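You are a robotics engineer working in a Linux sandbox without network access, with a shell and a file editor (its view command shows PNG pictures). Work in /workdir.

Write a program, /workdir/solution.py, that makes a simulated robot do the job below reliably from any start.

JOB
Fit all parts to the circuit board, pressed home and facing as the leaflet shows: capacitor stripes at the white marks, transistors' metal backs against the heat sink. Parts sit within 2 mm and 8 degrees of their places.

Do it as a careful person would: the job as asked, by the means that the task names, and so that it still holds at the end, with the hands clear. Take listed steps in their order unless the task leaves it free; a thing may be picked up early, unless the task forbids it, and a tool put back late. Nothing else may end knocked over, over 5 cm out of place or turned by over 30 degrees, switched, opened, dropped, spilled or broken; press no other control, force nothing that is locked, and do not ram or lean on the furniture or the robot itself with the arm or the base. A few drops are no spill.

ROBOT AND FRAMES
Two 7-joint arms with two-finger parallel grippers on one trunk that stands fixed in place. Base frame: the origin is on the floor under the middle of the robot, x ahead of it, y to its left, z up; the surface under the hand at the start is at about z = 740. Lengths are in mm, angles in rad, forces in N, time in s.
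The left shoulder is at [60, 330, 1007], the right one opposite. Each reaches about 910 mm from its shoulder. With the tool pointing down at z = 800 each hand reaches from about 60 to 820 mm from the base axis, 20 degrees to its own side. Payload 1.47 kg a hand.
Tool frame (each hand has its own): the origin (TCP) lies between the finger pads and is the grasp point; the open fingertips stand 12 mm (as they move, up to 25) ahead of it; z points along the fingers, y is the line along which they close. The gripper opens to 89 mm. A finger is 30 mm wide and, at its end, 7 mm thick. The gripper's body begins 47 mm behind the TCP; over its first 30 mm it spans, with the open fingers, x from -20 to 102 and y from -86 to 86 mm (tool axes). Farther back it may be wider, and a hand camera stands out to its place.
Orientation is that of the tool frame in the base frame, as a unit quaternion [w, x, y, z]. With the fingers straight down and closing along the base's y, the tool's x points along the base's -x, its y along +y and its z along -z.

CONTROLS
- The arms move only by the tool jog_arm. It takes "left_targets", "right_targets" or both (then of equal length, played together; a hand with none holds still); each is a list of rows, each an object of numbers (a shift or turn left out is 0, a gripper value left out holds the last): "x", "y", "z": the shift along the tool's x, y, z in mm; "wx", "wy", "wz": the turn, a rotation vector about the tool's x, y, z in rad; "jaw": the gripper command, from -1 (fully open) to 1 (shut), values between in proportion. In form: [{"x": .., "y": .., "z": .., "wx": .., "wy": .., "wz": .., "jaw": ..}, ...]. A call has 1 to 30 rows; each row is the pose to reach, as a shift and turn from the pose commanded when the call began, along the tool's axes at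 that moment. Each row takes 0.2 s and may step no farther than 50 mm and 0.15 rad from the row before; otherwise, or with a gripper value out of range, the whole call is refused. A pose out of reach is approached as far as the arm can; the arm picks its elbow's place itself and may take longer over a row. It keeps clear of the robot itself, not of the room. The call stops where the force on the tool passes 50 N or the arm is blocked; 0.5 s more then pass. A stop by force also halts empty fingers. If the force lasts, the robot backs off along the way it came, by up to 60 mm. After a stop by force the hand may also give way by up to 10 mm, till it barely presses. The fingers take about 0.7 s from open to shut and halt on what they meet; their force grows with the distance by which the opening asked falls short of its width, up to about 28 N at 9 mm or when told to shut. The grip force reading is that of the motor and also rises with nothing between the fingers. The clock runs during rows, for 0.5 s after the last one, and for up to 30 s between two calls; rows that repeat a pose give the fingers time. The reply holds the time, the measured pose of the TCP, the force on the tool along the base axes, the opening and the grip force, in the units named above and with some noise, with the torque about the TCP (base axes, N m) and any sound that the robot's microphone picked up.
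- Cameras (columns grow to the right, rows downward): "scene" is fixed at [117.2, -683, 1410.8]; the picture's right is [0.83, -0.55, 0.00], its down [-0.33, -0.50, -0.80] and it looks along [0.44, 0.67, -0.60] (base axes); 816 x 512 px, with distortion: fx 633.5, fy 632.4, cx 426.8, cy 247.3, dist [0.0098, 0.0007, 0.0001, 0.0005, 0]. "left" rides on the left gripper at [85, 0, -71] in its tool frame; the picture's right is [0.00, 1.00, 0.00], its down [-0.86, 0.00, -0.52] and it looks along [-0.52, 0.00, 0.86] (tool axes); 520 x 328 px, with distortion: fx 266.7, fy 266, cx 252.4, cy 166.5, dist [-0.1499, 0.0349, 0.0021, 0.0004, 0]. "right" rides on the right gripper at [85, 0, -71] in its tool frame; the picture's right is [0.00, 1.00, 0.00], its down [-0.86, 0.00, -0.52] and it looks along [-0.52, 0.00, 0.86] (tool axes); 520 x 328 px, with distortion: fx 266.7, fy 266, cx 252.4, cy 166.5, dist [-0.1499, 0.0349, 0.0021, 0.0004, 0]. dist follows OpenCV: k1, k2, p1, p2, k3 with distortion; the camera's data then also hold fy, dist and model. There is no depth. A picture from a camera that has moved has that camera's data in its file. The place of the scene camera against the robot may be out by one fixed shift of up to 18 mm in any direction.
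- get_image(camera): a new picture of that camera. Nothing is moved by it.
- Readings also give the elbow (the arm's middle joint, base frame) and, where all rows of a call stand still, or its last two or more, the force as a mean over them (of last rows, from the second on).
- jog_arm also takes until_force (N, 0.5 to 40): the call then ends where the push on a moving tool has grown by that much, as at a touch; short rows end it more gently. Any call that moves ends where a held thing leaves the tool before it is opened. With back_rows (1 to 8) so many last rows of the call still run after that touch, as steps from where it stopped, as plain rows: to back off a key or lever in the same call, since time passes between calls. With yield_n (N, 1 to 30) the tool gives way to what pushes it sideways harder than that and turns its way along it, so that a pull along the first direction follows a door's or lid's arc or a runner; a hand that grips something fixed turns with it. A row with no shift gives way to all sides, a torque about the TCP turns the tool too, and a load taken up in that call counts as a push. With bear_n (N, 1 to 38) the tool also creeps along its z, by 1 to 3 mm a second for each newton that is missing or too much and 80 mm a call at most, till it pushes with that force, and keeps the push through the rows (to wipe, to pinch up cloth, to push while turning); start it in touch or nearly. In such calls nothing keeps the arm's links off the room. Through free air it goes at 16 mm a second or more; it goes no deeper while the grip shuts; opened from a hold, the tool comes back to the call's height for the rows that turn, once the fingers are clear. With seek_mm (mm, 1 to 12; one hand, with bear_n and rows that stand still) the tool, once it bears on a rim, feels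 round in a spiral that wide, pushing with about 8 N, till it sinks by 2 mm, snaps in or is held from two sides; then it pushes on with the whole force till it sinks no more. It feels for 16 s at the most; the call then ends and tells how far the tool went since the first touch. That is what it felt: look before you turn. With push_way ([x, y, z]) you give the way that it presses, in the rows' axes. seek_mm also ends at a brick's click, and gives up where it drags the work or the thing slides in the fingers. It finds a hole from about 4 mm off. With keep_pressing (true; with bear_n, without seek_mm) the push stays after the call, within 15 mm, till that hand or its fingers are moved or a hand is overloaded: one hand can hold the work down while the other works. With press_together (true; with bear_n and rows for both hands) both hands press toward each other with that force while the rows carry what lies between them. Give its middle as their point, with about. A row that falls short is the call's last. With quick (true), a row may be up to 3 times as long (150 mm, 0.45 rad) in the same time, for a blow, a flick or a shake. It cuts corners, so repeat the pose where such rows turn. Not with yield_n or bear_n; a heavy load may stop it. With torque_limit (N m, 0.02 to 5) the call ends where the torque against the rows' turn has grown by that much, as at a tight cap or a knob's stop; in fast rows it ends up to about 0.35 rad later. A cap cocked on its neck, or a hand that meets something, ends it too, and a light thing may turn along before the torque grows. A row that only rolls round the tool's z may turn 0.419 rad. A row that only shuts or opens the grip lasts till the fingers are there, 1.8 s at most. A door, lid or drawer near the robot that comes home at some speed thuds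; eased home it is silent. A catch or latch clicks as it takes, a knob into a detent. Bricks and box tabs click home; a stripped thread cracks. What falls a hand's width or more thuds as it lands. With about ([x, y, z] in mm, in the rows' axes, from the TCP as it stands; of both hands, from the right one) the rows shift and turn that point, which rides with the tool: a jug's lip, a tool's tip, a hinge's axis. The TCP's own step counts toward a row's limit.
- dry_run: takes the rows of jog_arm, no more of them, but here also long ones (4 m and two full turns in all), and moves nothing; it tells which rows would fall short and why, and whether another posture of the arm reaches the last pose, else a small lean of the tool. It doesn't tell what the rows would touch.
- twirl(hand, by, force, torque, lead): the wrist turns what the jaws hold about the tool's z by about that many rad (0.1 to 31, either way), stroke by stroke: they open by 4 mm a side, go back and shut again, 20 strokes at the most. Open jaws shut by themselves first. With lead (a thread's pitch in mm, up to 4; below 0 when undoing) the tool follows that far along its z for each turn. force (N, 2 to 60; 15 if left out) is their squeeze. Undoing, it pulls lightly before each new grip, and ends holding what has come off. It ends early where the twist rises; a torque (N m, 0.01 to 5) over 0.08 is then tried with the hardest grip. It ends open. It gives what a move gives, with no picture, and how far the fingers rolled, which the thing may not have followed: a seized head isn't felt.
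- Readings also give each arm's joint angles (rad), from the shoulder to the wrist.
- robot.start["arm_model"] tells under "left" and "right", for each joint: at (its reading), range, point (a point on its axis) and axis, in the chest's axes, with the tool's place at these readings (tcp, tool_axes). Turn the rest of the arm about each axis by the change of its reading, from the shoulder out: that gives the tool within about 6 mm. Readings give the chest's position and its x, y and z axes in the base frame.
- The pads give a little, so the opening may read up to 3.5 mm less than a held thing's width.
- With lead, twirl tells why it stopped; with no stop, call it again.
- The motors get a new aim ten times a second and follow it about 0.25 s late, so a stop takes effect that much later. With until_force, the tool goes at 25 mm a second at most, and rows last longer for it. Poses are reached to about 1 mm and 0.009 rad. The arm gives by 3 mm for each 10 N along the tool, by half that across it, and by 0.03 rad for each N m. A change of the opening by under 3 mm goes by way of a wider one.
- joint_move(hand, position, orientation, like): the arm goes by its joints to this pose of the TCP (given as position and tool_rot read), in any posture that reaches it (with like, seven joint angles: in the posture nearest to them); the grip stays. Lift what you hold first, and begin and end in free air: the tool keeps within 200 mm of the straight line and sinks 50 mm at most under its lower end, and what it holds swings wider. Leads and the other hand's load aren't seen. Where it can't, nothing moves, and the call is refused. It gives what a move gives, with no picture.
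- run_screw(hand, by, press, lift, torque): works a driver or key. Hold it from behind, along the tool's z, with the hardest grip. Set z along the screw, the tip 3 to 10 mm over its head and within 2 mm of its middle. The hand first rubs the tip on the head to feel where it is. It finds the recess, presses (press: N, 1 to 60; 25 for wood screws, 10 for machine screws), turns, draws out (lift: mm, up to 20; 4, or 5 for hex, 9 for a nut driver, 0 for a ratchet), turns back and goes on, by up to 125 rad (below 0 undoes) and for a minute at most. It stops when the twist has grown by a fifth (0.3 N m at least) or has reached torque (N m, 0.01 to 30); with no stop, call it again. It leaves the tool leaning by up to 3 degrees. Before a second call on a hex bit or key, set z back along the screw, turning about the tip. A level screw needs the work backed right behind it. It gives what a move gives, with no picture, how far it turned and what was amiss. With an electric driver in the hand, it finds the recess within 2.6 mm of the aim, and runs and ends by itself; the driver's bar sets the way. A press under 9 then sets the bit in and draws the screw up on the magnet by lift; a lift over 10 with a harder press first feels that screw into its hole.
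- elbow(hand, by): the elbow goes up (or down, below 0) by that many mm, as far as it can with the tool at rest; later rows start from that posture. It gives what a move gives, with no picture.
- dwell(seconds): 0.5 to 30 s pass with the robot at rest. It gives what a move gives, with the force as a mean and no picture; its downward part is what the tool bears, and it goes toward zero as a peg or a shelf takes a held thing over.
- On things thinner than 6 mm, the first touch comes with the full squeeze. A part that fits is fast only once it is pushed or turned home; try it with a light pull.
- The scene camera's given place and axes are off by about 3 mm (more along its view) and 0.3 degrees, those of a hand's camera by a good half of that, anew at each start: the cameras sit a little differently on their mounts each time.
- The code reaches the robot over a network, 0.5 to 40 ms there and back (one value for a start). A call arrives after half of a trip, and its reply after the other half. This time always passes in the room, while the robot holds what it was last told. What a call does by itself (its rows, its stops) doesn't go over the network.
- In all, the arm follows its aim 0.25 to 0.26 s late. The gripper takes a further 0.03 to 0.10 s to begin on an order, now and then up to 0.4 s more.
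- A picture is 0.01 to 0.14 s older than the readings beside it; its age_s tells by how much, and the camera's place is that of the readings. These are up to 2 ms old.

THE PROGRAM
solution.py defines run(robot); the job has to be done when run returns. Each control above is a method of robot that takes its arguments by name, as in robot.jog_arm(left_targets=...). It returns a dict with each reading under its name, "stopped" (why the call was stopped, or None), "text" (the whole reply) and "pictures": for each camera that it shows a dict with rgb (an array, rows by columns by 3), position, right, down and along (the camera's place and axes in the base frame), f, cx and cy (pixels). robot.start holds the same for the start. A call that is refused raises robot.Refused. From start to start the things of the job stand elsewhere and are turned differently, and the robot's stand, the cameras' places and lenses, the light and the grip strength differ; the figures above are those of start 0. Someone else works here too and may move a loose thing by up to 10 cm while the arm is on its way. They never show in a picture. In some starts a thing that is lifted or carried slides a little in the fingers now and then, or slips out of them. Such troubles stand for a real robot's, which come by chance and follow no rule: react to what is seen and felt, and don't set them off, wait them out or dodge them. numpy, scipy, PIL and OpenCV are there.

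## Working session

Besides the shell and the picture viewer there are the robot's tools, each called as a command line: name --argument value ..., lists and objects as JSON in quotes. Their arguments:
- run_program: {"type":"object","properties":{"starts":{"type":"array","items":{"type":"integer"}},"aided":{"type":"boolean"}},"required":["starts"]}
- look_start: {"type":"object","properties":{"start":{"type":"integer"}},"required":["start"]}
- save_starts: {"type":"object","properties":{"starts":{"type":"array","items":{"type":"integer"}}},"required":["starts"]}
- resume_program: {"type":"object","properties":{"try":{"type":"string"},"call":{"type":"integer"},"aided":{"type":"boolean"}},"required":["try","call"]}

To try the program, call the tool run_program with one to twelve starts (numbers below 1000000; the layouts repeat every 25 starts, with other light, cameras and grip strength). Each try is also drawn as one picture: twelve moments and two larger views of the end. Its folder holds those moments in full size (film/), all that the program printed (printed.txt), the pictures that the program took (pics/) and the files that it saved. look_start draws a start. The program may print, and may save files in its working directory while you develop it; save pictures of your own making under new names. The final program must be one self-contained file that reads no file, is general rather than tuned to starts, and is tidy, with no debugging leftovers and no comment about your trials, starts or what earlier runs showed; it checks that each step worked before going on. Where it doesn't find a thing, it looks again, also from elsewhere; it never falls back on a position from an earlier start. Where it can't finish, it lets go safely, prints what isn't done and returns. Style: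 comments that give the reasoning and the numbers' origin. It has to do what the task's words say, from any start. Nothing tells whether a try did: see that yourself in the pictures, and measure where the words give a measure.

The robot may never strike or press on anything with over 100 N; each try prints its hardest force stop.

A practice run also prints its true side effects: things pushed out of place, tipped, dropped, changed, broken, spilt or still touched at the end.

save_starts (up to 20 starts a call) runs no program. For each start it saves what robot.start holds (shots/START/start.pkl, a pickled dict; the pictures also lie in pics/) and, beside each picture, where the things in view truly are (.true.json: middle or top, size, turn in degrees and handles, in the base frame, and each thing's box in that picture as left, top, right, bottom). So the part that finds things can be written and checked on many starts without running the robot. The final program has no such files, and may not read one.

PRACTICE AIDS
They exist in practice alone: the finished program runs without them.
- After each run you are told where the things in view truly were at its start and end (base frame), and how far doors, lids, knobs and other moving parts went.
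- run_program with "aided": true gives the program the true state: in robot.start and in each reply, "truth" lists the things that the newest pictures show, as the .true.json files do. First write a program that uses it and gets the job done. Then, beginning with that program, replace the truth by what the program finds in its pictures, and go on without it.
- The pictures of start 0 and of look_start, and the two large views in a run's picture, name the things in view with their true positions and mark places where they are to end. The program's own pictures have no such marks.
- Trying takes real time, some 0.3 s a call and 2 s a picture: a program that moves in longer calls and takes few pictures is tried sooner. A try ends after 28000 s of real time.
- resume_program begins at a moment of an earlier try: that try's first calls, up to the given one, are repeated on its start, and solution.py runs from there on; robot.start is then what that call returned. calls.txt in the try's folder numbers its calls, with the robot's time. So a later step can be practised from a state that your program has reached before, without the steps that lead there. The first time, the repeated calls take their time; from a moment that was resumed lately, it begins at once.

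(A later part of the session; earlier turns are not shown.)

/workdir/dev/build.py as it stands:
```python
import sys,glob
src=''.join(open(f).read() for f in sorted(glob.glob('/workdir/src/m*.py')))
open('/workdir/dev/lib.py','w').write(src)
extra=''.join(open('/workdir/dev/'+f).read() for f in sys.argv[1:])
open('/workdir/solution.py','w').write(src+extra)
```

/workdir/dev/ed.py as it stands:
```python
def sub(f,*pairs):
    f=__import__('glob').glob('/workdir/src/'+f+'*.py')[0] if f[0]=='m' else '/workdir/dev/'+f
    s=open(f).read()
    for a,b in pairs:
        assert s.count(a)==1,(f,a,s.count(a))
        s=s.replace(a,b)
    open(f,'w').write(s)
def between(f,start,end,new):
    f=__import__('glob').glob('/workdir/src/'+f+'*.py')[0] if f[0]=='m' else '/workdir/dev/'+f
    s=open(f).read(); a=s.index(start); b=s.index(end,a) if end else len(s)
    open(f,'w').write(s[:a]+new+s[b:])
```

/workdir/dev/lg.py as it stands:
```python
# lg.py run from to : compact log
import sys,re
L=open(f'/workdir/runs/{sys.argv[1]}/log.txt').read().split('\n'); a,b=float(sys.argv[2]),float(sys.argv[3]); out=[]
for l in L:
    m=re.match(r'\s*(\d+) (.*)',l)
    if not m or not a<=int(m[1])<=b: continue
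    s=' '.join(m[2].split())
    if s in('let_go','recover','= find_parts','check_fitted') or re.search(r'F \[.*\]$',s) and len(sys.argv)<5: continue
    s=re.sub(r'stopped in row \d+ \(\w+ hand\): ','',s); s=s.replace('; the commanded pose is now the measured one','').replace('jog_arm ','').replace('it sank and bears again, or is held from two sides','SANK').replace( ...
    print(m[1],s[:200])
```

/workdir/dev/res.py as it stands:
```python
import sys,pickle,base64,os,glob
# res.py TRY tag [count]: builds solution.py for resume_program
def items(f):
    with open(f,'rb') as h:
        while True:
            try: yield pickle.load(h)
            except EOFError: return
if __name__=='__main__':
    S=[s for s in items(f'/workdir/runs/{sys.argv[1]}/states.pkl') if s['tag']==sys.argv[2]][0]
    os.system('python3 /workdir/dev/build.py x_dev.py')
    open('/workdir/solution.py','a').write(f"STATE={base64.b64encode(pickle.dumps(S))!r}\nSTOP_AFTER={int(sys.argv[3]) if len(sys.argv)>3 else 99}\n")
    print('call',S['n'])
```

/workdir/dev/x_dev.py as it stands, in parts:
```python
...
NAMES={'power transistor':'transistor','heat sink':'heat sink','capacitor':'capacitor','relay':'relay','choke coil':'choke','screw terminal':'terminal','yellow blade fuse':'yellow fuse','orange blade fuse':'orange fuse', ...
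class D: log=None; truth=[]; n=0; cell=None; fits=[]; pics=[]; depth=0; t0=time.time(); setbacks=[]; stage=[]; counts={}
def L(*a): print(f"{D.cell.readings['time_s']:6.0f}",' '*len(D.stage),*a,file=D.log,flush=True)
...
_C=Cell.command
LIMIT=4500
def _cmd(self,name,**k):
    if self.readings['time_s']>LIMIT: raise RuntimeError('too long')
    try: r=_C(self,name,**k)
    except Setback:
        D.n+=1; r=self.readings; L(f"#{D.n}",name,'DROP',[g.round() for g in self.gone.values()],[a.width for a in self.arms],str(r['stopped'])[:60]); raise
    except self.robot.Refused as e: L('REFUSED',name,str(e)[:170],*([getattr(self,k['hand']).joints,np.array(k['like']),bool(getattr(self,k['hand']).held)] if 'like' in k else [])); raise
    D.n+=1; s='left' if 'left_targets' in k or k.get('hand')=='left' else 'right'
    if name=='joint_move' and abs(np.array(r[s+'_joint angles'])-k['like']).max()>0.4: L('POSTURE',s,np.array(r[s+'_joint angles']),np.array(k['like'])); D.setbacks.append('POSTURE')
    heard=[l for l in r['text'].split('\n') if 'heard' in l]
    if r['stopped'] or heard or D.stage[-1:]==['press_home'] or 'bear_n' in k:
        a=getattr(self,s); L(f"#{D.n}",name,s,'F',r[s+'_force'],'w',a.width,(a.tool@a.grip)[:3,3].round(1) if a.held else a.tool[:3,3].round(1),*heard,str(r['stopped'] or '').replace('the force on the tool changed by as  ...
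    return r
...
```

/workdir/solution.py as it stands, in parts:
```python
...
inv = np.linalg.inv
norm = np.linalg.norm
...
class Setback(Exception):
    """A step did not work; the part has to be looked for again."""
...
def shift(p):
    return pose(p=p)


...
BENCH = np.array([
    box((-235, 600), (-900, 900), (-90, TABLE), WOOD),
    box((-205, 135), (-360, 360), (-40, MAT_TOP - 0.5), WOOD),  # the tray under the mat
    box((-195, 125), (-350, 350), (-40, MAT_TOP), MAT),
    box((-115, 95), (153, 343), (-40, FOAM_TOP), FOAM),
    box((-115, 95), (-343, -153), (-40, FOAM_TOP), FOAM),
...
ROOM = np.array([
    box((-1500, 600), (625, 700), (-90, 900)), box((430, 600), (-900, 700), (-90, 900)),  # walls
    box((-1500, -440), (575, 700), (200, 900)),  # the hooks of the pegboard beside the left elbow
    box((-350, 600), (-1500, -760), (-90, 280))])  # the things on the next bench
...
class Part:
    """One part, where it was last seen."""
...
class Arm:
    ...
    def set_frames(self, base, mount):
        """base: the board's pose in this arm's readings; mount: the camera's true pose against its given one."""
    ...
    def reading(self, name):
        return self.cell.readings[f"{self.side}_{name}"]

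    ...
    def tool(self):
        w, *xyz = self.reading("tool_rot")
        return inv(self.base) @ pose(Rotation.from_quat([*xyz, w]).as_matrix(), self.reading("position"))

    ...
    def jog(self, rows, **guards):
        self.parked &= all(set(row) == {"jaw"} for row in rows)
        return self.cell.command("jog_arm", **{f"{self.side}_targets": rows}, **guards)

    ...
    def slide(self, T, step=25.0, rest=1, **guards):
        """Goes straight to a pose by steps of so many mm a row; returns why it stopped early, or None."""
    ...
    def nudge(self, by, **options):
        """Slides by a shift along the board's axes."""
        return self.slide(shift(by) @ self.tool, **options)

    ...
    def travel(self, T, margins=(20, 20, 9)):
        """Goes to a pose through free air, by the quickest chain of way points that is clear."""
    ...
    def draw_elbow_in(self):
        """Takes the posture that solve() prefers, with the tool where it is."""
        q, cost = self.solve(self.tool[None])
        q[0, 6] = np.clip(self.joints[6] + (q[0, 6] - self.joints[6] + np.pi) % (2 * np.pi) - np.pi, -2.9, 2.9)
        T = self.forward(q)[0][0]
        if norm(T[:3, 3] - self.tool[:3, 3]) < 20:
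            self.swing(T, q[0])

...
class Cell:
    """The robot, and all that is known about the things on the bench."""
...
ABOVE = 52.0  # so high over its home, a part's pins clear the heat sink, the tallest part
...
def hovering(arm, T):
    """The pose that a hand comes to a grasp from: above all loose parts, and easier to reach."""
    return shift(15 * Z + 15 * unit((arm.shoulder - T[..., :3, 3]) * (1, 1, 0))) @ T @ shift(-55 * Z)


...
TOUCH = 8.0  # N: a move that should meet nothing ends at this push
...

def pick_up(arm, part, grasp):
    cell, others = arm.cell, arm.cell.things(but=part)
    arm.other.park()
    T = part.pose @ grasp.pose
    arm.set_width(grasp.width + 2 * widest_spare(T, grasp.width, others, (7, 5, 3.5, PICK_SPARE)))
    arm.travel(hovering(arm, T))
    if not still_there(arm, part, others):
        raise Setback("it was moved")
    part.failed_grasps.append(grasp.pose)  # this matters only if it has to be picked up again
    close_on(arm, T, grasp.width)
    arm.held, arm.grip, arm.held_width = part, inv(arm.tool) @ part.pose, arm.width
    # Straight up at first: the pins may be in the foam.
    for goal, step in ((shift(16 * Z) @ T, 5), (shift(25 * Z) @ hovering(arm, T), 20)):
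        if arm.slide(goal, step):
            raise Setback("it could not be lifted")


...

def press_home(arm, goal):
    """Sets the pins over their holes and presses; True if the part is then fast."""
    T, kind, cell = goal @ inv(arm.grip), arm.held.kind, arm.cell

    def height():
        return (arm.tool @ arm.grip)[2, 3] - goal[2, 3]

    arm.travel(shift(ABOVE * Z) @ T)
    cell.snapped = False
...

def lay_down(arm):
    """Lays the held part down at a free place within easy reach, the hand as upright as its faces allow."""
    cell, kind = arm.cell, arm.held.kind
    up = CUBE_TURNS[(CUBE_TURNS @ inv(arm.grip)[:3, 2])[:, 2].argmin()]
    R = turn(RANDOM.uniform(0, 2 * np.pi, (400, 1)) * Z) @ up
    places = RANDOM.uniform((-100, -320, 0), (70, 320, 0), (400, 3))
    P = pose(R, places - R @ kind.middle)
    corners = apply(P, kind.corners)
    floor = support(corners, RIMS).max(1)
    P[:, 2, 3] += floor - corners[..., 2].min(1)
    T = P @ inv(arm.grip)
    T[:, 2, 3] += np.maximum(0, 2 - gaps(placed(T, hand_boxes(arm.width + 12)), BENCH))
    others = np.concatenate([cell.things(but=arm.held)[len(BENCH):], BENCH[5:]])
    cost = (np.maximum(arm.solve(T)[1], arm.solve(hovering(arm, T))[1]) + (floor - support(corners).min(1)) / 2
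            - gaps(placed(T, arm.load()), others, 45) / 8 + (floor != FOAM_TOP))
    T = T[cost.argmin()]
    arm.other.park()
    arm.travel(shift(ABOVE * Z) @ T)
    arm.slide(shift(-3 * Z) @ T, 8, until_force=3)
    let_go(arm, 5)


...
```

```bash
cd /workdir; python3 dev/lg.py 017_start3 1210 1245 all; echo; python3 dev/lg.py 017_start5 915 950 all; echo; python3 dev/lg.py 017_start7 1083 1115 all; echo;  python3 dev/lg.py 017_start4 915 950 all; echo; python3 dev/lg.py 017_start2 1819 1850 all
```

```text
1214 fit_in_hand q1.48 c1.39[2 0.6 1.4 1.3] o0.52 lead194 d[-0.6 -1.2 1.7] 1.1deg w28.3 y[-0 -1 0]
1214 inspect ERR[-0.9 -1.4 0.6] yaw0 tilt-0(56)
1214 press_home right lean1
1216 #658 joint_move right F [-0.5, 1.0, 0.2] w 28.0 [7.1 -245.6 123.5]
1218 #659 joint_move right F [0.5, -0.6, 0.6] w 28.0 [-1.6 -80.2 63.4]
1221 #660 right F [-0.5, 0.3, 0.2] w 28.0 [-1.7 -83.5 23.3]
1222 #661 right F [0.8, 0.4, -0.4] w 28.0 [-2.3 -83 22.7]
1224 #662 right F [1.3, -0.8, -0.4] w 28.0 [-2.6 -81.6 19.2] FORCE
1241 #663 right F [-2.5, -3.9, 8.7] w 28.0 [-2.5 -81.5 14.7]
1243 #664 right F [0.9, 4.3, -11.0] w 28.0 [-4.4 -77.3 51 ]
1243 press_home False [-2.4 4.7 40.5] 0.6deg
1243 inspect right

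917 fit_in_hand q1.23 c0.91[1.7 0.6 0.8 0.5] o0.43 lead107 d[0 0.2 3.8] 5.0deg w28.2 y[1 -0 -0]
917 inspect ERR[-0.2 0.4 -1.5] yaw2 tilt-3(39)
917 press_home left lean5
922 #509 joint_move left F [0.7, 0.6, 0.0] w 27.9 [-146.1 310 220.2]
924 #510 joint_move left F [-0.2, -0.1, -0.4] w 27.9 [-14.7 135.6 199.9]
925 #511 joint_move left F [0.3, 0.0, 0.4] w 27.9 [-2 -82.1 63 ]
928 #512 left F [-0.2, 0.3, -1.4] w 27.9 [-2.4 -82.6 25.2]
929 #513 left F [0.8, 0.2, -1.1] w 27.9 [-1.5 -81.2 22.4]
930 #514 left F [0.2, 0.1, 0.6] w 27.9 [-2.1 -80.6 20.8] FORCE
947 #515 left F [-0.9, 0.1, 7.3] w 27.9 [-2 -82.1 14.8]
949 #516 left F [0.6, -0.2, -0.3] w 27.9 [-2.7 -80.7 56.8]
949 press_home False [-0.7 1.3 46.3] 0.6deg
949 inspect left

1085 fit_in_hand q1.52 c1.43[2 1.4 1.3 0.9] o0.53 lead191 d[-0.8 -0.8 1.3] 0.9deg w28.3 y[-1 -0 0]
1085 inspect ERR[-1 -2 0.3] yaw-1 tilt0(65)
1085 press_home left lean1
1088 #615 joint_move left F [0.8, -0.1, -0.7] w 28.0 [44.6 -254.5 211.9]
1090 #616 joint_move left F [0.7, 0.6, -0.3] w 28.0 [-1.7 -82.4 61 ]
1093 #617 left F [0.2, 0.0, 0.0] w 28.0 [-2.1 -81.5 26.7]
1094 #618 left F [-0.8, -1.0, 0.5] w 28.0 [-2.4 -81.9 21.9]
1096 #619 left F [0.2, 0.3, -1.8] w 28.0 [-1.9 -82.2 17.4] FORCE
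1113 #620 left F [-4.4, -2.1, 8.0] w 28.0 [-2.1 -82.1 13.8]
1115 #621 left F [1.4, 3.2, -11.0] w 28.0 [0.9 -74.2 52.7]
1115 press_home False [2.9 7.8 42.2] 1.2deg
1115 inspect left

917 fit_in_hand q1.43 c0.82[1.8 0.3 0.5 0.6] o0.50 lead207 d[0.9 -0.5 -1.4] 0.9deg w28.3 y[-0.01 1 0.01]
917 inspect ERR[-0.6 -0.4 1.1] yaw0 tilt-1(40)
917 press_home left lean1
920 #512 joint_move left F [0.6, 0.0, -0.1] w 28.0 [19.6 -166.7 70.2]
923 #513 joint_move left F [-0.8, 0.3, -0.6] w 28.0 [4.7 -127.3 61.9]
925 #514 joint_move left F [0.1, 0.7, -1.0] w 28.0 [-2.2 -82.1 62.9]
927 #515 left F [0.4, 0.8, -0.3] w 28.0 [-1.4 -82.6 23.6]
928 #516 left F [0.6, 0.0, -0.1] w 28.0 [-2.6 -82.3 23.6]
930 #517 left F [0.1, -0.5, -0.1] w 28.0 [-2.7 -81.4 19 ] FORCE
947 #518 left F [-1.9, 0.9, 11.5] w 28.0 [-2.3 -81.6 13.5]
949 #519 left F [0.9, -0.3, -0.7] w 28.0 [-2.3 -81.5 13.4] FORCE
949 press_home True [-0.3 0.5 2.9] 0.4deg

1821 fit_in_hand q1.79 c1.78[0.7 2.1 1.5 2.1] o0.63 lead573 d[-0.1 0.7 -0.1] 0.5deg w2.0 y[-1 0 0]
1821 inspect ERR[0.6 -0.9 1 ] yaw-0 tilt1(52)
1821 press_home left lean0
1824 #1008 joint_move left F [-1.4, -0.3, -0.1] w 1.7 [-2.2 101.1 79.2]
1826 #1009 joint_move left F [0.3, 0.2, -0.2] w 1.7 [-50.5 2.1 129.7]
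1828 #1010 joint_move left F [-0.1, -0.6, 0.6] w 1.7 [-50.4 2 59.4]
1830 #1011 left F [0.5, 0.6, -0.2] w 1.7 [-50 1.4 21.9]
1831 #1012 left F [-0.8, -0.1, 2.4] w 1.7 [-50.2 1.9 19 ]
1832 #1013 left F [-0.8, 0.0, 0.4] w 1.7 [-50.3 2.4 17.9] FORCE
1842 #1014 left F [-0.7, 0.6, 0.9] w 1.7 [-50.2 6.3 11 ] SANK
1844 #1015 left F [-6.6, 3.5, 15.9] w 2.3 [-49.2 6.2 11.1]
1846 #1016 left F [-11.0, 5.2, 24.4] w 2.3 [-49.2 5.3 7.8]
1848 #1017 left F [-8.8, 2.6, 18.5] w 2.3 [-49.7 5.2 7.7]
1849 #1018 left F [-0.2, -0.5, -0.4] w 1.1 [-51.6 2.1 50.2]
1849 press_home False [-1.6 0.1 41.7] 0.5deg
1849 inspect left
```

```bash
cd /workdir; cat src/m3*.py | sed -n 1,179p
```

```text
# ---------------------------------------------------------------- pictures

class Picture:
    """A hand camera's picture, with the hands as they stood when it was taken."""

    def __init__(self, shot, arm):
        self.arm, self.shot, self.rgb = arm, shot, shot["rgb"]
        axes = Rotation.from_matrix(np.c_[shot["right"], shot["down"], shot["along"]])
        self.reported = pose(axes.as_matrix(), shot["position"])
        self.hands = np.concatenate([placed(arm.tool, hand_boxes(arm.width)[:FINGER_BOXES]),
                                     placed(arm.other.tool, hand_boxes(arm.other.width))])

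    @property
    def eye(self):
        return inv(self.arm.base) @ self.reported @ self.arm.mount

    def project(self, points, eye=None):
        """Pixels of points, by OpenCV's lens model; far outside for what is out of view."""
        eye = self.eye if eye is None else eye
        c = (points - eye[:3, 3]) @ eye[:3, :3]
        depth = np.maximum(c[..., 2], 1e-3)
        x, y = c[..., 0] / depth, c[..., 1] / depth
        r = np.minimum(x * x + y * y, 3)
        s = self.shot
        k1, k2, p1, p2, k3 = s["dist"]
        g = 1 + r * (k1 + r * (k2 + r * k3))
        u = s["cx"] + s["f"] * (x * g + 2 * p1 * x * y + p2 * (r + 2 * x * x))
        v = s["cy"] + s["fy"] * (y * g + p1 * (r + 2 * y * y) + 2 * p2 * x * y)
        return np.where(r[..., None] < 3, np.stack([u, v], -1), -1000)

    def sample(self, points, how=cv2.INTER_CUBIC):
        """The colours at a grid of points, and which of the points are in the picture."""
        at = self.project(points).astype(np.float32)
        inside = ((at > 1) & (at < np.array(self.rgb.shape[1::-1]) - 2)).all(-1)
        return cv2.remap(self.rgb, at, None, how, borderMode=cv2.BORDER_REPLICATE), inside

    def in_sight(self, points, boxes=()):
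        """Which points are in the picture and hidden neither by a hand nor by these boxes."""
        flat, eye = points.reshape(-1, 3), self.eye[:3, 3]
        depth, _ = cast(eye, unit(flat - eye), [*self.hands, *boxes])
        at = self.project(flat)
        inside = ((at > 1) & (at < np.array(self.rgb.shape[1::-1]) - 2)).all(-1)
        return (inside & (depth > norm(flat - eye, axis=1))).reshape(points.shape[:-1])


def level_grid(centre, xs, ys):
    """Points of a level plane: rows go along y, columns along x."""
    return np.asarray(centre, float) + xs[None, :, None] * X + ys[:, None, None] * Y


def colour_features(rgb):
    """Log brightness, and the logs of red and blue against green, which shade leaves alone.

    The 10 grey levels added keep the grain of dark pixels from looking like colour.
    """
    log = np.log(np.asarray(rgb, np.float32) + 10)
    return np.stack([log.mean(-1), log[..., 0] - log[..., 1], log[..., 2] - log[..., 1]], -1)


def rough_board_poses(picture):
    """Poses of the green patches that have the bare board's size, 130 x 210, nearest first."""
    xs, ys = np.arange(200, 1000, 2.0), np.arange(-500, 500, 2.0)
    rgb, inside = picture.sample(level_grid((0, 0, 0), xs, ys), cv2.INTER_LINEAR)
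    f = colour_features(rgb)
    green = (inside & (f[..., 1] < -0.15) & (f[..., 2] < -0.04)).astype(np.uint8)
    green = cv2.morphologyEx(green, cv2.MORPH_CLOSE, np.ones((3, 3), np.uint8))
    green = cv2.morphologyEx(green, cv2.MORPH_OPEN, np.ones((3, 3), np.uint8))
    found = []
    for outline in cv2.findContours(green, cv2.RETR_EXTERNAL, cv2.CHAIN_APPROX_SIMPLE)[0]:
        (i, j), sides, degrees = cv2.minAreaRect(outline)
        if abs(2 * np.sort(sides) - [130, 210]).max() < 30:
            yaw = rad((degrees + 45) % 90 - 45)
            found.append(pose(turn(yaw * Z), (xs[0] + 2 * i, ys[0] + 2 * j, 0)))
    return sorted(found, key=lambda T: T[0, 3])


def ring_pattern_shift(picture, reach=16):
    """Where the pattern of all rings lies against its expected place, to half a mm."""
    steps = np.arange(-115, 115, 0.5)
    grey = picture.sample(level_grid((0, 0, 0), steps, steps))[0][..., ::2].mean(2).astype(np.uint8)
    bright = np.clip(grey.astype(np.float32) - cv2.medianBlur(grey, 21), 0, 40)
    pattern = np.zeros_like(bright)
    for x, y, r in RINGS:
        d = np.hypot(steps[None] - x, steps[:, None] - y) / r
        pattern += np.select([d < 0.5, d < 1, d < 1.4], [-1, 1, -0.5]).astype(np.float32)
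    m = 2 * reach
    i, j = cv2.minMaxLoc(cv2.matchTemplate(bright, pattern[m:-m, m:-m], cv2.TM_CCORR))[3]
    return np.array([i - m, j - m, 0]) / 2


def find_rings(picture, offset, reach):
    """Indices and pixels of the rings that are seen within reach of their expected places."""
    step, indices, pixels = 0.125, [], []
    for k in np.flatnonzero(picture.in_sight(RING_POINTS + offset)):
        r, centre = RINGS[k, 2], RING_POINTS[k] + offset
        near, wide = np.arange(-r - 0.5, r + 0.51, step), np.arange(-r - 0.5 - reach, r + 0.51 + reach, step)
        d = np.hypot(*np.meshgrid(near, near))
        ring = cv2.GaussianBlur((0.25 + 0.75 * (d < r) - (d < r / 2)).astype(np.float32), (0, 0), 0.3 / step)
        grey = picture.sample(level_grid(centre, wide, wide))[0][..., ::2].mean(2, dtype=np.float32)
        match = cv2.matchTemplate(grey, ring, cv2.TM_CCOEFF_NORMED)
        _, best, _, (i, j) = cv2.minMaxLoc(match)
        if best > 0.65 and 0 < min(i, j) and max(i, j) < len(match) - 1:
            di, dj = ((a - c) / (2 * (a + c - 2 * best) - 1e-9)
                      for a, _, c in (match[j, i - 1:i + 2], match[j - 1:j + 2, i]))
            indices.append(k)
            pixels.append(picture.project(centre + np.array([i + di, j + dj, 0]) * step - reach * (X + Y)))
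    return np.array(indices, int), np.array(pixels).reshape(-1, 2)


def calibrate(arm, pictures):
    """Fits the camera's place on its mount and the board's pose to the rings in the pictures.

    Returns the number of pictures that agree with the result. Angles are scaled by the
    200 mm viewing distance, so that all ten unknowns are in mm. A roll of the camera looks
    much like a turn of the board; by the task it is under 0.2 degrees, so it is held small.
    """
    base, stiffness = arm.base, np.repeat([0.05, 0.4, 2.0], [4, 3, 3])

    def poses(x):
        return base @ pose(turn(x[3] / 200 * Z), x[:3]), pose(turn(x[7:] / 200), x[4:7])

    def errors(x):
        b, m = poses(x)
        return [p.project(RING_POINTS[k], inv(b) @ p.reported @ m) - at for p, k, at in seen]

    def residuals(x):
        return np.r_[np.concatenate(errors(x)).ravel() * weights, stiffness * x]

    x, seen = np.zeros(10), []
    for reach in (2.0, 1.5):
        seen = [(p, *find_rings(p, ring_pattern_shift(p) if reach == 2 else 0, reach)) for p in pictures]
        seen = [s for s in seen if len(s[1]) >= 6]
        if not seen:
            return 0
        weights = 1.0
        for _ in range(4):
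            x = gauss_newton(residuals, x, 2)
            weights = 1 / np.hypot(1, np.concatenate(errors(x)).ravel() / 0.5)
        arm.set_frames(*poses(x))
    return sum(np.median(norm(e, axis=1)) < 0.8 for e in errors(x))


def find_leaflet(pictures):
    """The pose of the leaflet's foot: pale paper just inside its outline, wood just outside."""
    foot, side = np.linspace(-200, 200, 21), np.linspace(15, 120, 8)
    inner = [(0, y, 5) for y in foot] + [(0, s * 205, z) for s in (1, -1) for z in side]
    outer = [(0, y, -6) for y in foot] + [(0, s * 217, z) for s in (1, -1) for z in side]
    points = np.array(inner + outer) @ LEAFLET_LEAN.T
    signs = np.repeat([1.0, -1.0], len(inner))
    maps = []
    for p in pictures:
        f = colour_features(cv2.blur(p.rgb, (3, 3)))
        paper = np.clip((0.3 - abs(f[..., 1]) - abs(f[..., 2])) / 0.1, -1, 1)
        maps.append(paper * (f[..., 0] > np.median(f[..., 0]) - 0.6))  # the dark fingers say nothing

    def poses(x):
        return pose(turn(x[:, 2:] / 200 * Z), np.c_[x[:, :2], np.full(len(x), TABLE)])

    def score(x):
        at = apply(poses(x), points)
        return sum(cv2.remap(m, p.project(at).astype(np.float32), None, cv2.INTER_LINEAR) @ signs
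                   for p, m in zip(pictures, maps))

    x = RANDOM.uniform((140, -300, -70), (400, 300, 70), (4000, 3))
    for spread in (25, 12, 6, 3, 1.5):
        best = x[np.argsort(-score(x))[:30]]
        x = np.r_[best, np.repeat(best, 15, 0) + RANDOM.normal(0, spread, (450, 3)) * (0.5, 2, 0.7)]
    scores = score(x)
    return poses(x)[scores.argmax()], scores.max() / len(points)


def colour_balance(pictures):
    """How a camera's colours are off, from the pink foam pads, which are large and plain."""
    steps = np.arange(-80, 81, 10.0)
    points = np.concatenate([level_grid(pad, steps, steps) for pad in FOAM_PADS])
    pink = np.concatenate([p.sample(points)[0][p.in_sight(points)] for p in pictures])
    return np.median(colour_features(pink), 0) - (5.05, 0.34, 0.05)
```

```bash
cd /workdir; grep -n '####' runs/017_start11/log.txt | head -12; python3 dev/lg.py 017_start11 800 1010 | cut -c1-190 | head -60; grep -A22 -n '^11\b\|start 11' truth.txt | head -30 | cut -c1-200
```

```text
20:    80  fill ######## transistor1 cpu 91 real 499 call 62
43:   175  fill ######## transistor2 cpu 99 real 628 call 101
84:   334  fill ######## transistor3 cpu 113 real 860 call 195
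129:   515  fill ######## transistor4 cpu 127 real 1112 call 304
151:   592  fill ######## heat sink1 cpu 133 real 1225 call 346
200:   784  fill ######## capacitor1 cpu 155 real 1529 call 447
324:  1255  fill ######## capacitor2 cpu 237 real 2647 call 721
449:  1723  fill ######## capacitor3 cpu 320 real 3871 call 998
574:  2213  fill ######## relay1 cpu 402 real 5167 call 1282
773:  3383  fill ######## choke1 cpu 1545 real 9363 call 1777
804 locate orange fuse q1.70 c2.65[2.7 2.5 2.6] o0.60 lead459 d[-0.4 -0 0.9] 1.6deg ERR[-0.5 -0.4 0.5] yaw0 tilt1(87)
804 locate capacitor q1.33 c2.17[2.2 2.4 1.8] o0.46 lead189 d[0.1 0.8 -0.3] 8.6deg ERR[-0.5 -0.1 0.4] yaw4 tilt1(0)
804 pick_up right w25.0 cost0.6 z[0 0 -1] y[1 -0.3 0 ] tip[0 0 3.3] lean1
809 st True q1.24 c1.76[1.8] o0.44 lead0
815 close_on width 24.4 of 25.0 off [-0.4 1.4 -1.2]
817 #463 DROP [array([49., -215., 3])] [88.5, 0.0] the held thing left the tool;
817 SETBACK it slipped out of the fingers
828 search capacitor 4 pictures 0.9
828 found capacitor [42 -218 10] q1.5 ERR[-0.3 0.6 0.8] yaw2 tilt1(0)
828 look_at capacitor [42 -218 10] z[-0 -0.02 1 ]
840 locate capacitor q1.35 c2.05[2.3 1.8 2 ] o0.47 lead208 d[0.2 0.1 -0.4] 4.5deg ERR[-0.1 0.6 0.3] yaw-2 tilt2(0)
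840 pick_up right w25.0 cost0.7 z[0 -0 -1] y[-0.5 -0.9 0 ] tip[0 -0 3.3] lean2
848 st True q1.23 c2.07[2.1] o0.43 lead0
854 close_on width 24.3 of 25.0 off [-1.3 -0.5 -0.4]
857 #486 DROP [array([37., -226., 3])] [88.5, 0.1] the held thing left the tool;
857 SETBACK it slipped out of the fingers
868 search capacitor 4 pictures 0.9
868 found capacitor [26 -225 10] q1.5 ERR[-0.8 0.7 1.2] yaw4 tilt1(0)
868 look_at capacitor [26 -225 10] z[0.01 -0.02 1 ]
881 locate capacitor q1.28 c2.10[2 1.9 2.3] o0.45 lead279 d[-0.1 -0.3 -1.1] 2.5deg ERR[-0.9 0.4 0.1] yaw2 tilt0(0)
881 pick_up right w25.0 cost0.6 z[0 -0 -1] y[1 0 0] tip[0 -0 3.3] lean0
889 st True q1.38 c1.84[1.8] o0.48 lead0
895 close_on width 24.9 of 25.0 off [0.1 1.7 -2.3]
897 #509 DROP [array([18., -228., 3])] [88.5, 0.0] the held thing left the tool;
897 SETBACK it slipped out of the fingers
908 search capacitor 4 pictures 0.9
908 found capacitor [11 -231 10] q1.4 ERR[-0 0.2 1.4] yaw1 tilt1(0)
908 look_at capacitor [11 -231 10] z[0.01 -0.02 1 ]
918 locate capacitor q1.25 c2.20[2.3 2.1 2 ] o0.44 lead139 d[-0 0.2 -0.8] 5.3deg ERR[-0 0.4 0.6] yaw6 tilt1(0)
918 pick_up right w25.0 cost0.6 z[0 -0 -1] y[-1 -0 0] tip[0 -0 3.3] lean1
928 st True q1.33 c2.30[2.3] o0.46 lead0
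933 close_on width 24.7 of 25.0 off [-0.2 -1.3 0 ]
936 #532 DROP [array([5., -233., 3])] [88.5, 0.0] the held thing left the tool;
936 SETBACK it slipped out of the fingers
946 search capacitor 4 pictures 0.9
946 found capacitor [-4 -236 10] q1.5 ERR[-0.2 0.2 1.2] yaw2 tilt2(0)
946 look_at capacitor [-4 -236 10] z[0 -0.04 1 ]
957 locate capacitor q1.35 c1.98[1.7 1.9 2.3] o0.47 lead213 d[-0 -0.5 -0.8] 4.0deg ERR[-0.2 -0.3 0.3] yaw-2 tilt1(0)
957 pick_up right w25.0 cost0.6 z[0 -0 -1] y[-1 -0 0] tip[0 -0 3.3] lean1
962 st True q1.31 c2.29[2.3] o0.46 lead0
967 close_on width 24.6 of 25.0 off [0.7 -1.5 -0.5]
970 #555 DROP [array([-12., -238., 3])] [88.5, 0.0] the held thing left the tool;
970 SETBACK it slipped out of the fingers
980 search capacitor 4 pictures 0.9
980 found capacitor [-19 -240 9] q1.4 ERR[-0.3 -0.4 0.5] yaw-1 tilt0(0)
980 look_at capacitor [-19 -240 9] z[0 0 1]
992 locate capacitor q1.39 c2.07[1.8 2.1 2.2] o0.49 lead167 d[-0.2 -0.2 -0.4] 2.9deg ERR[-0.5 -0.6 0.1] yaw1 tilt1(0)
992 pick_up left w25.0 cost0.6 z[0 0 -1] y[0.9 -0.5 0 ] tip[0 0 3.3] lean1
1002 st True q1.51 c1.89[1.9] o0.53 lead0
1008 close_on width 25.0 of 25.0 off [-2.1 0.3 -2.2]
187:--- start 11 16
188-capacitor          [550, -203, 776] [25, 25, 38] -78 0 [757, 795] 
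189-capacitor          [638, -290, 760] [25, 25, 38] -21 121 [736, 785] 
190-capacitor          [656, -336, 759] [25, 25, 38] 65 180 [740, 778] 
191-choke coil         [361, -274, 759] [26, 16, 35] 144 93 [750, 767] 
192-circuit board fixt [495, 11, 766] [250, 160, 29] -90 0 [751, 780] 
193-heat sink          [642, 222, 758] [150, 20, 46] 80 104 [740, 777] 
194-logic card         [424, 196, 772] [36, 7, 33] -90 0 [756, 789] 
195-orange blade fuse  [612, -167, 755] [29, 9, 30] -100 87 [749, 760] 
196-power transistor   [490, 192, 771] [16, 5, 33] -90 0 [755, 788] 
197-power transistor   [490, 240, 771] [16, 5, 33] 90 0 [755, 788] 
198-power transistor   [490, 288, 771] [16, 5, 33] -90 0 [755, 788] 
199-power transistor   [490, 336, 771] [16, 5, 33] -90 0 [755, 788] 
200-relay              [676, -287, 754] [28, 28, 34] -136 90 [740, 768] 
201-screw terminal     [336, 64, 758] [26, 14, 25] -111 90 [751, 765] 
202-screw terminal     [356, 342, 758] [26, 14, 25] 83 90 [751, 765] 
203-yellow blade fuse  [357, -115, 755] [29, 9, 30] 145 87 [749, 760] 
204---- start 12 16
205-capacitor          [690, -381, 752] [25, 25, 38] -14 90 [738, 767] 
206-capacitor          [761, -263, 753] [25, 25, 38] -81 90 [739, 766] 
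207-capacitor          [765, -181, 752] [25, 25, 38] -35 90 [738, 767] 
208-choke coil         [739, 11, 754] [26, 16, 35] 113 67 [737, 770] 
209-circuit board fixt [595, 11, 766] [250, 160, 29] -90 0 [751, 780] 
```

```bash
cd /workdir; ls shots/11 shots/11/pics; python3 - <<'E'
import pickle,sys,json,glob
sys.path.insert(0,'dev')
from res import items
import numpy as np
P=list(items('runs/017_start11/pics.pkl'))
sel=[p for p in P if 447<p['n']<485]
for p in sel: print(p['n'],p['side'],p['stage'][-2:],[ (t['centre'],t['tilt']) for t in p['truth'] if t['name']=='capacitor'])
print(sorted(glob.glob('runs/017_start11/pics/*.png'))[100:104])
E
grep -n "capacitor" truth.txt | awk '{print}' | awk -F'[][]' '{print $2, $5, $6}' | awk '$NF>790' | head -40
```

```text
shots/11:
pics
start.pkl

shots/11/pics:
000_left.json
000_left.png
000_left.true.json
000_right.json
000_right.png
000_right.true.json
000_scene.json
000_scene.png
000_scene.true.json
451 right ['next_part', 'look_at'] [([550.0, -202.0, 776.0], 0), ([639.0, -290.0, 760.0], 119), ([656.0, -336.0, 759.0], 180)]
453 right ['next_part', 'look_at'] [([550.0, -202.0, 776.0], 0), ([639.0, -290.0, 760.0], 119), ([656.0, -336.0, 759.0], 180)]
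455 right ['next_part', 'look_at'] [([550.0, -202.0, 776.0], 0), ([639.0, -290.0, 760.0], 119), ([656.0, -336.0, 759.0], 180)]
458 right ['pick_up', 'still_there'] [([550.0, -202.0, 776.0], 0), ([639.0, -290.0, 760.0], 119), ([656.0, -336.0, 759.0], 180)]
466 right ['fill', 'next_part'] [([537.0, -208.0, 776.0], 0), ([636.0, -297.0, 753.0], 90), ([656.0, -336.0, 759.0], 180)]
468 right ['fill', 'next_part'] [([537.0, -208.0, 776.0], 0), ([636.0, -297.0, 753.0], 90), ([656.0, -336.0, 759.0], 180)]
470 right ['fill', 'next_part'] [([537.0, -208.0, 776.0], 0), ([636.0, -297.0, 753.0], 90), ([656.0, -336.0, 759.0], 180)]
472 right ['fill', 'next_part'] [([537.0, -208.0, 776.0], 0), ([636.0, -297.0, 753.0], 90), ([656.0, -336.0, 759.0], 180)]
474 right ['search', 'look_at'] [([537.0, -208.0, 776.0], 0), ([636.0, -297.0, 753.0], 90), ([656.0, -336.0, 759.0], 180)]
476 right ['search', 'look_at'] [([537.0, -208.0, 776.0], 0), ([636.0, -297.0, 753.0], 90), ([656.0, -336.0, 759.0], 180)]
478 right ['search', 'look_at'] [([537.0, -208.0, 776.0], 0), ([636.0, -297.0, 753.0], 90), ([656.0, -336.0, 759.0], 180)]
481 right ['pick_up', 'still_there'] [([537.0, -208.0, 776.0], 0), ([636.0, -297.0, 753.0], 90), ([656.0, -336.0, 759.0], 180)]
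['runs/017_start11/pics/1177_left.png', 'runs/017_start11/pics/117_left.png', 'runs/017_start11/pics/1185_right.png', 'runs/017_start11/pics/1187_right.png']
605, -289, 776  0 0  757, 795
705, -339, 776  0 0  757, 795
705, -279, 776  -90 0  757, 795
605, -229, 776  -90 0  757, 795
505, -289, 776  0 0  757, 795
550, -203, 776  -78 0  757, 795
655, -179, 776  -90 0  757, 795
605, -339, 776  0 0  757, 795
670, -333, 770  -158 10  749, 791
673, -366, 768  177 26  746, 791
605, -229, 776  -90 0  757, 795
555, -179, 776  -90 0  757, 795
605, -349, 776  90 0  757, 795
605, -189, 776  0 0  757, 795
755, -189, 776  0 0  757, 795
755, -129, 776  -90 0  757, 795
504, -105, 777  90 0  758, 796
```

```bash
cd /workdir; ls runs/017_start11/pics | grep -E '^(45[0-9]|46[0-9])_.*png'; python3 - <<'E'
import cv2,glob,numpy as np
fs=[f for n in (451,453,455,458) for f in glob.glob(f'/workdir/runs/017_start11/pics/{n}_*.png')]
ims=[cv2.resize(cv2.imread(f)[64:264,140:380],None,fx=3,fy=3,interpolation=cv2.INTER_CUBIC) for f in fs]
print(fs)
cv2.imwrite('/tmp/o.png',np.vstack([np.hstack(ims[:2]),np.hstack(ims[2:4])]))
E
```

```text
453_right.png
456_left.png
458_left.png
460_left.png
['/workdir/runs/017_start11/pics/453_right.png', '/workdir/runs/017_start11/pics/458_left.png']Traceback (most recent call last):
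  File "<stdin>", line 5, in <module>
    return _nx.concatenate(arrs, 1, dtype=dtype, casting=casting)
           ~~~~~~~~~~~~~~~^^^^^^^^^^^^^^^^^^^^^^^^^^^^^^^^^^^^^^^
ValueError: need at least one array to concatenate
```

View /tmp/o.png

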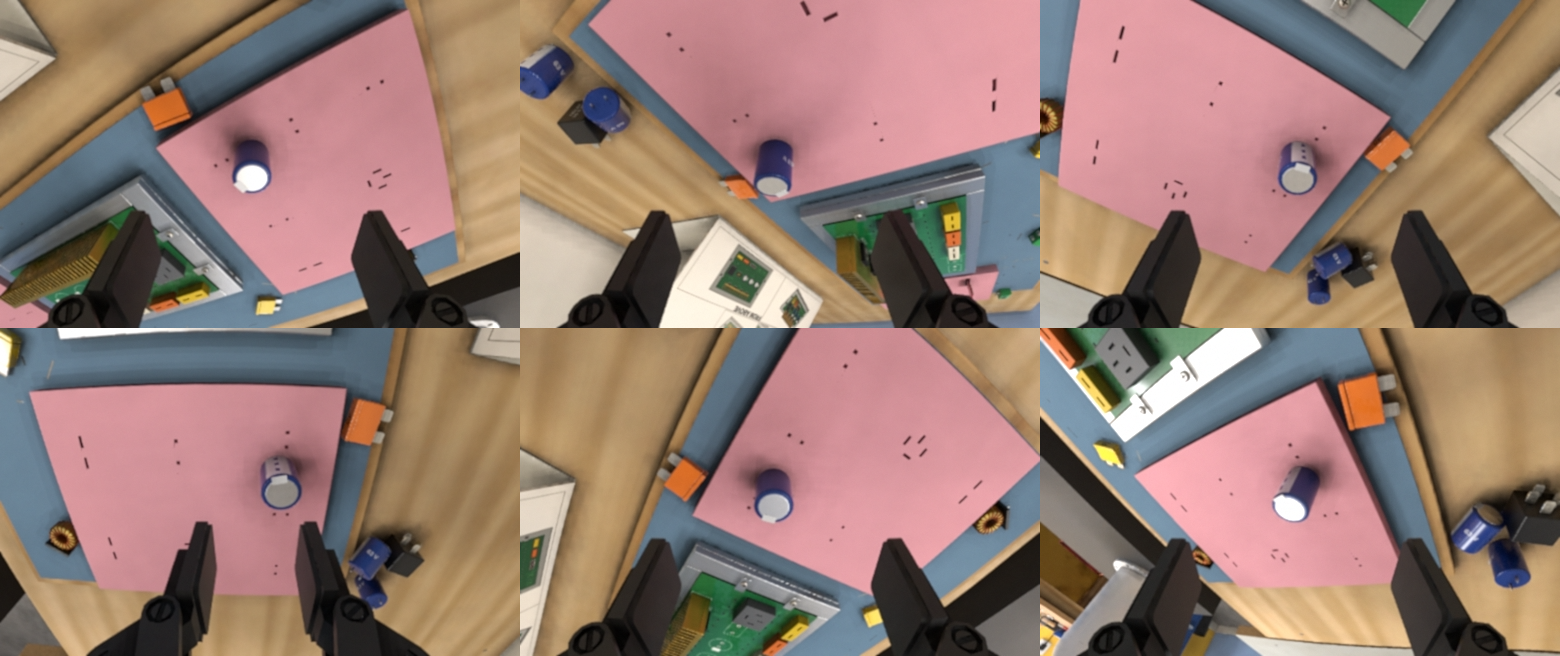

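```bash
cd /workdir; cat > /tmp/e1.py <<'E'
import sys; sys.path.insert(0,'/workdir/dev')
from ed import *
between('m8','def press_home(arm, goal):','def lay_down(arm):','''def bear_down(arm, force, rows=2, **options):
    """Pushes straight down with so many N; returns what ended the push, or ""."""
    return arm.jog([{}] * rows, bear_n=force, push_way=(-arm.tool[2, :3]).tolist(), **options)["stopped"] or ""


def press_home(arm, goal):
    """Sets the pins over their holes and presses; True if the part is then fast."""
    T, kind, cell = goal @ inv(arm.grip), arm.held.kind, arm.cell

    def height():
        return (arm.tool @ arm.grip)[2, 3] - goal[2, 3]

    arm.travel(shift(ABOVE * Z) @ T)
    cell.snapped = False
    # Long moves end up to 1 mm off, so a short one follows.
    for above, step in ((kind.pin_length + 5, 12), (kind.pin_length + 2.5, 4)):
        arm.slide(shift(above * Z) @ T, step, until_force=TOUCH)
    # A light touch first: pins that miss their holes would lever the part round in the fingers.
    if height() < kind.pin_length + 4:
        arm.slide(shift(-3 * Z) @ T, 1.5, until_force=3)
        rim = height()
        if not cell.snapped:
            bear_down(arm, 7, 6, yield_n=1.5)
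        entered = cell.snapped or height() < kind.pin_length - 4 or height() < rim - 3
        if not entered:
            entered = "it sank" in bear_down(arm, 12, seek_mm=4) or height() < min(rim, kind.pin_length) - 3
        for force in (16, 24, 32):
            if entered and not cell.snapped:
                bear_down(arm, force, 8, yield_n=1.5)
    if not cell.snapped:
        if arm.nudge((ABOVE - height()) * Z, step=4, until_force=5) and height() < 6:
            return True
    return cell.snapped


''')
sub('m8',('''    # Straight up at first: the pins may be in the foam.
    for goal, step in ((shift(16 * Z) @ T, 5), (shift(25 * Z) @ hovering(arm, T), 20)):
        if arm.slide(goal, step):
            raise Setback("it could not be lifted")
''','''    pull_free(arm)
    if arm.slide(shift(25 * Z) @ hovering(arm, T), 20):
        raise Setback("it could not be lifted")
'''),('def pick_up(arm, part, grasp):','''def pull_free(arm):
    """Lifts the part just taken straight up by 16 mm: its pins may be in the foam."""
    if arm.nudge(16 * Z, step=5, until_force=TOUCH):
        raise Setback("it could not be lifted")


def pick_up(arm, part, grasp):'''))
sub('x_dev.py',("    if self.readings['time_s']>LIMIT: raise RuntimeError('too long')","    if self.readings['time_s']>LIMIT or time.time()-D.t0>REAL: raise RuntimeError('too long')"),("LIMIT=4500","LIMIT=3600; REAL=5400"),
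("'F',r[s+'_force'],'w'","'F',r[s+'_force'],*(['M',r[s+'_moment'],k.get('bear_n'),'seek'*('seek_mm' in k)] if 'bear_n' in k else []),'w'"))
E
python3 /tmp/e1.py
cat > dev/x_exp.py <<'E'

# ===== experiment: skips the survey with a stored state =====
import base64
def start_from_state(robot):
    SS=pickle.loads(base64.b64decode(STATES)); pos=np.array(robot.start['pictures']['scene']['position'])
    num,S=min(SS.items(),key=lambda s:norm(np.array(s[1]['start']['pictures']['scene']['position'])-pos)); D.num=num
    def survey(cell):
        for a in cell.arms: a.draw_elbow_in()
        K={k.name:k for k in cell.kinds}; cell.bench=np.r_[BENCH,ROOM]; cell.leaflet=S['leaflet']; cell.unexplored=S['unexplored']
        for a in cell.arms: b,m,a.balance,_=S['arms'][a.side]; a.set_frames(b,m)
        for name,T,home in S['parts']: cell.parts.append(Part(K[name],T))
    Cell.survey=survey
    global fill; f=fill
    def fill(cell,kind,home):
        if not wanted(num,kind,home): return None
        r=f(cell,kind,home); D.setbacks.append(f'[{kind.name}: {r}]'); return None
def true_now(arm,kind):
    r=D.cell.robot.get_image(camera=arm.side); D.n+=1
    b=D.cell.right.base[:3,3]; b0=np.r_[np.round((b[:2]-[45,11])/50)*50+[45,11],770.]
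    ts=[t for t in r.get('truth',[]) if NAMES.get(t['name'])==kind.name]; at=(arm.tool)[:3,3]+b0
    fx=[(np.array(t['centre'])-b0).round(1).tolist()+[t['yaw'],t['tilt']] for t in r.get('truth',[]) if 'fixt' in t['name']]
    if not ts: return f'TRUE none {fx}'
    t=min(ts,key=lambda t:norm(at-t['centre']))
    return f"TRUE {(np.array(t['centre'])-b0).round(1)} yaw{t['yaw']} tilt{t['tilt']} fix{fx}"
_bd=bear_down
def bear_down(arm,*a,**k):
    r=_bd(arm,*a,**k); L('   ',true_now(arm,arm.held.kind),f"tool tilt {np.degrees(Rotation.from_matrix((arm.tool@arm.grip)[:3,:3]).as_rotvec()).round(1)}"); return r
_run2=run
def run(robot):
    start_from_state(robot); _run2(robot)
E
cat > dev/x_e1.py <<'E'
def wanted(num,kind,home):
    if num==11: return kind.name=='capacitor' and home is kind.homes[0]
    return kind.name in('relay','yellow fuse','orange fuse','logic card')
LIMIT=900; REAL=1700
_pf=pull_free
def pull_free(arm):
    if D.num!=11: return _pf(arm)
    kind=arm.held.kind; z0=arm.tool[2,3]
    def rep(t): L(t,'dz',round(arm.tool[2,3]-z0,1),'F',arm.reading('force'),'M',arm.reading('moment'),'w',arm.width,true_now(arm,kind),D.cell.readings['stopped'])
    rep('held')
    arm.nudge(16*Z,step=2,until_force=8); rep('lift8')
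    up=lambda:(arm.tool[2,:3]).tolist()
    def swing(key,a,n):
        return [{key:float(x)} for x in np.r_[np.linspace(0,a,n+1)[1:],np.linspace(a,-a,2*n+1)[1:],np.linspace(-a,0,n+1)[1:]]]
    arm.jog([{}]*10,bear_n=10,push_way=up()); rep('pull10')
    for key,a in (('wz',0.15),('wx',0.12),('wy',0.12),('wz',0.4),('wx',0.3),('wy',0.3),('wz',0.8)):
        if arm.tool[2,3]-z0>30: break
        rows=swing(key,a,6); kw={}
        if key!='wz': kw['about']=(arm.grip[:3,3]).tolist()
        arm.jog(rows,bear_n=10,push_way=up(),**kw); rep(f'{key}{a}')
    raise RuntimeError('end')
E
cat > dev/exp.py <<'E'
# exp.py x_file.py run[,run] : builds solution.py for an experiment that starts from the stored surveys
import sys,os,glob,pickle,base64
sys.path.insert(0,'/workdir/dev')
from res import items
SS={}
for run in sys.argv[2].split(','):
    for d in glob.glob(f'/workdir/runs/{run}_start*'):
        if os.path.exists(d+'/states.pkl'): SS[int(d.split('start')[1])]=next(items(d+'/states.pkl'))
os.system(f'python3 /workdir/dev/build.py x_dev.py x_exp.py {sys.argv[1]}')
open('/workdir/solution.py','a').write(f"STATES={base64.b64encode(pickle.dumps(SS))!r}\n"); print(sorted(SS))
E
python3 dev/exp.py x_e1.py 017; python3 -c "import ast;ast.parse(open('solution.py').read())"; wc -c solution.py
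```

```text
[0, 1, 2, 3, 4, 5, 6, 7, 9, 10, 11, 12]
244544 solution.py
```

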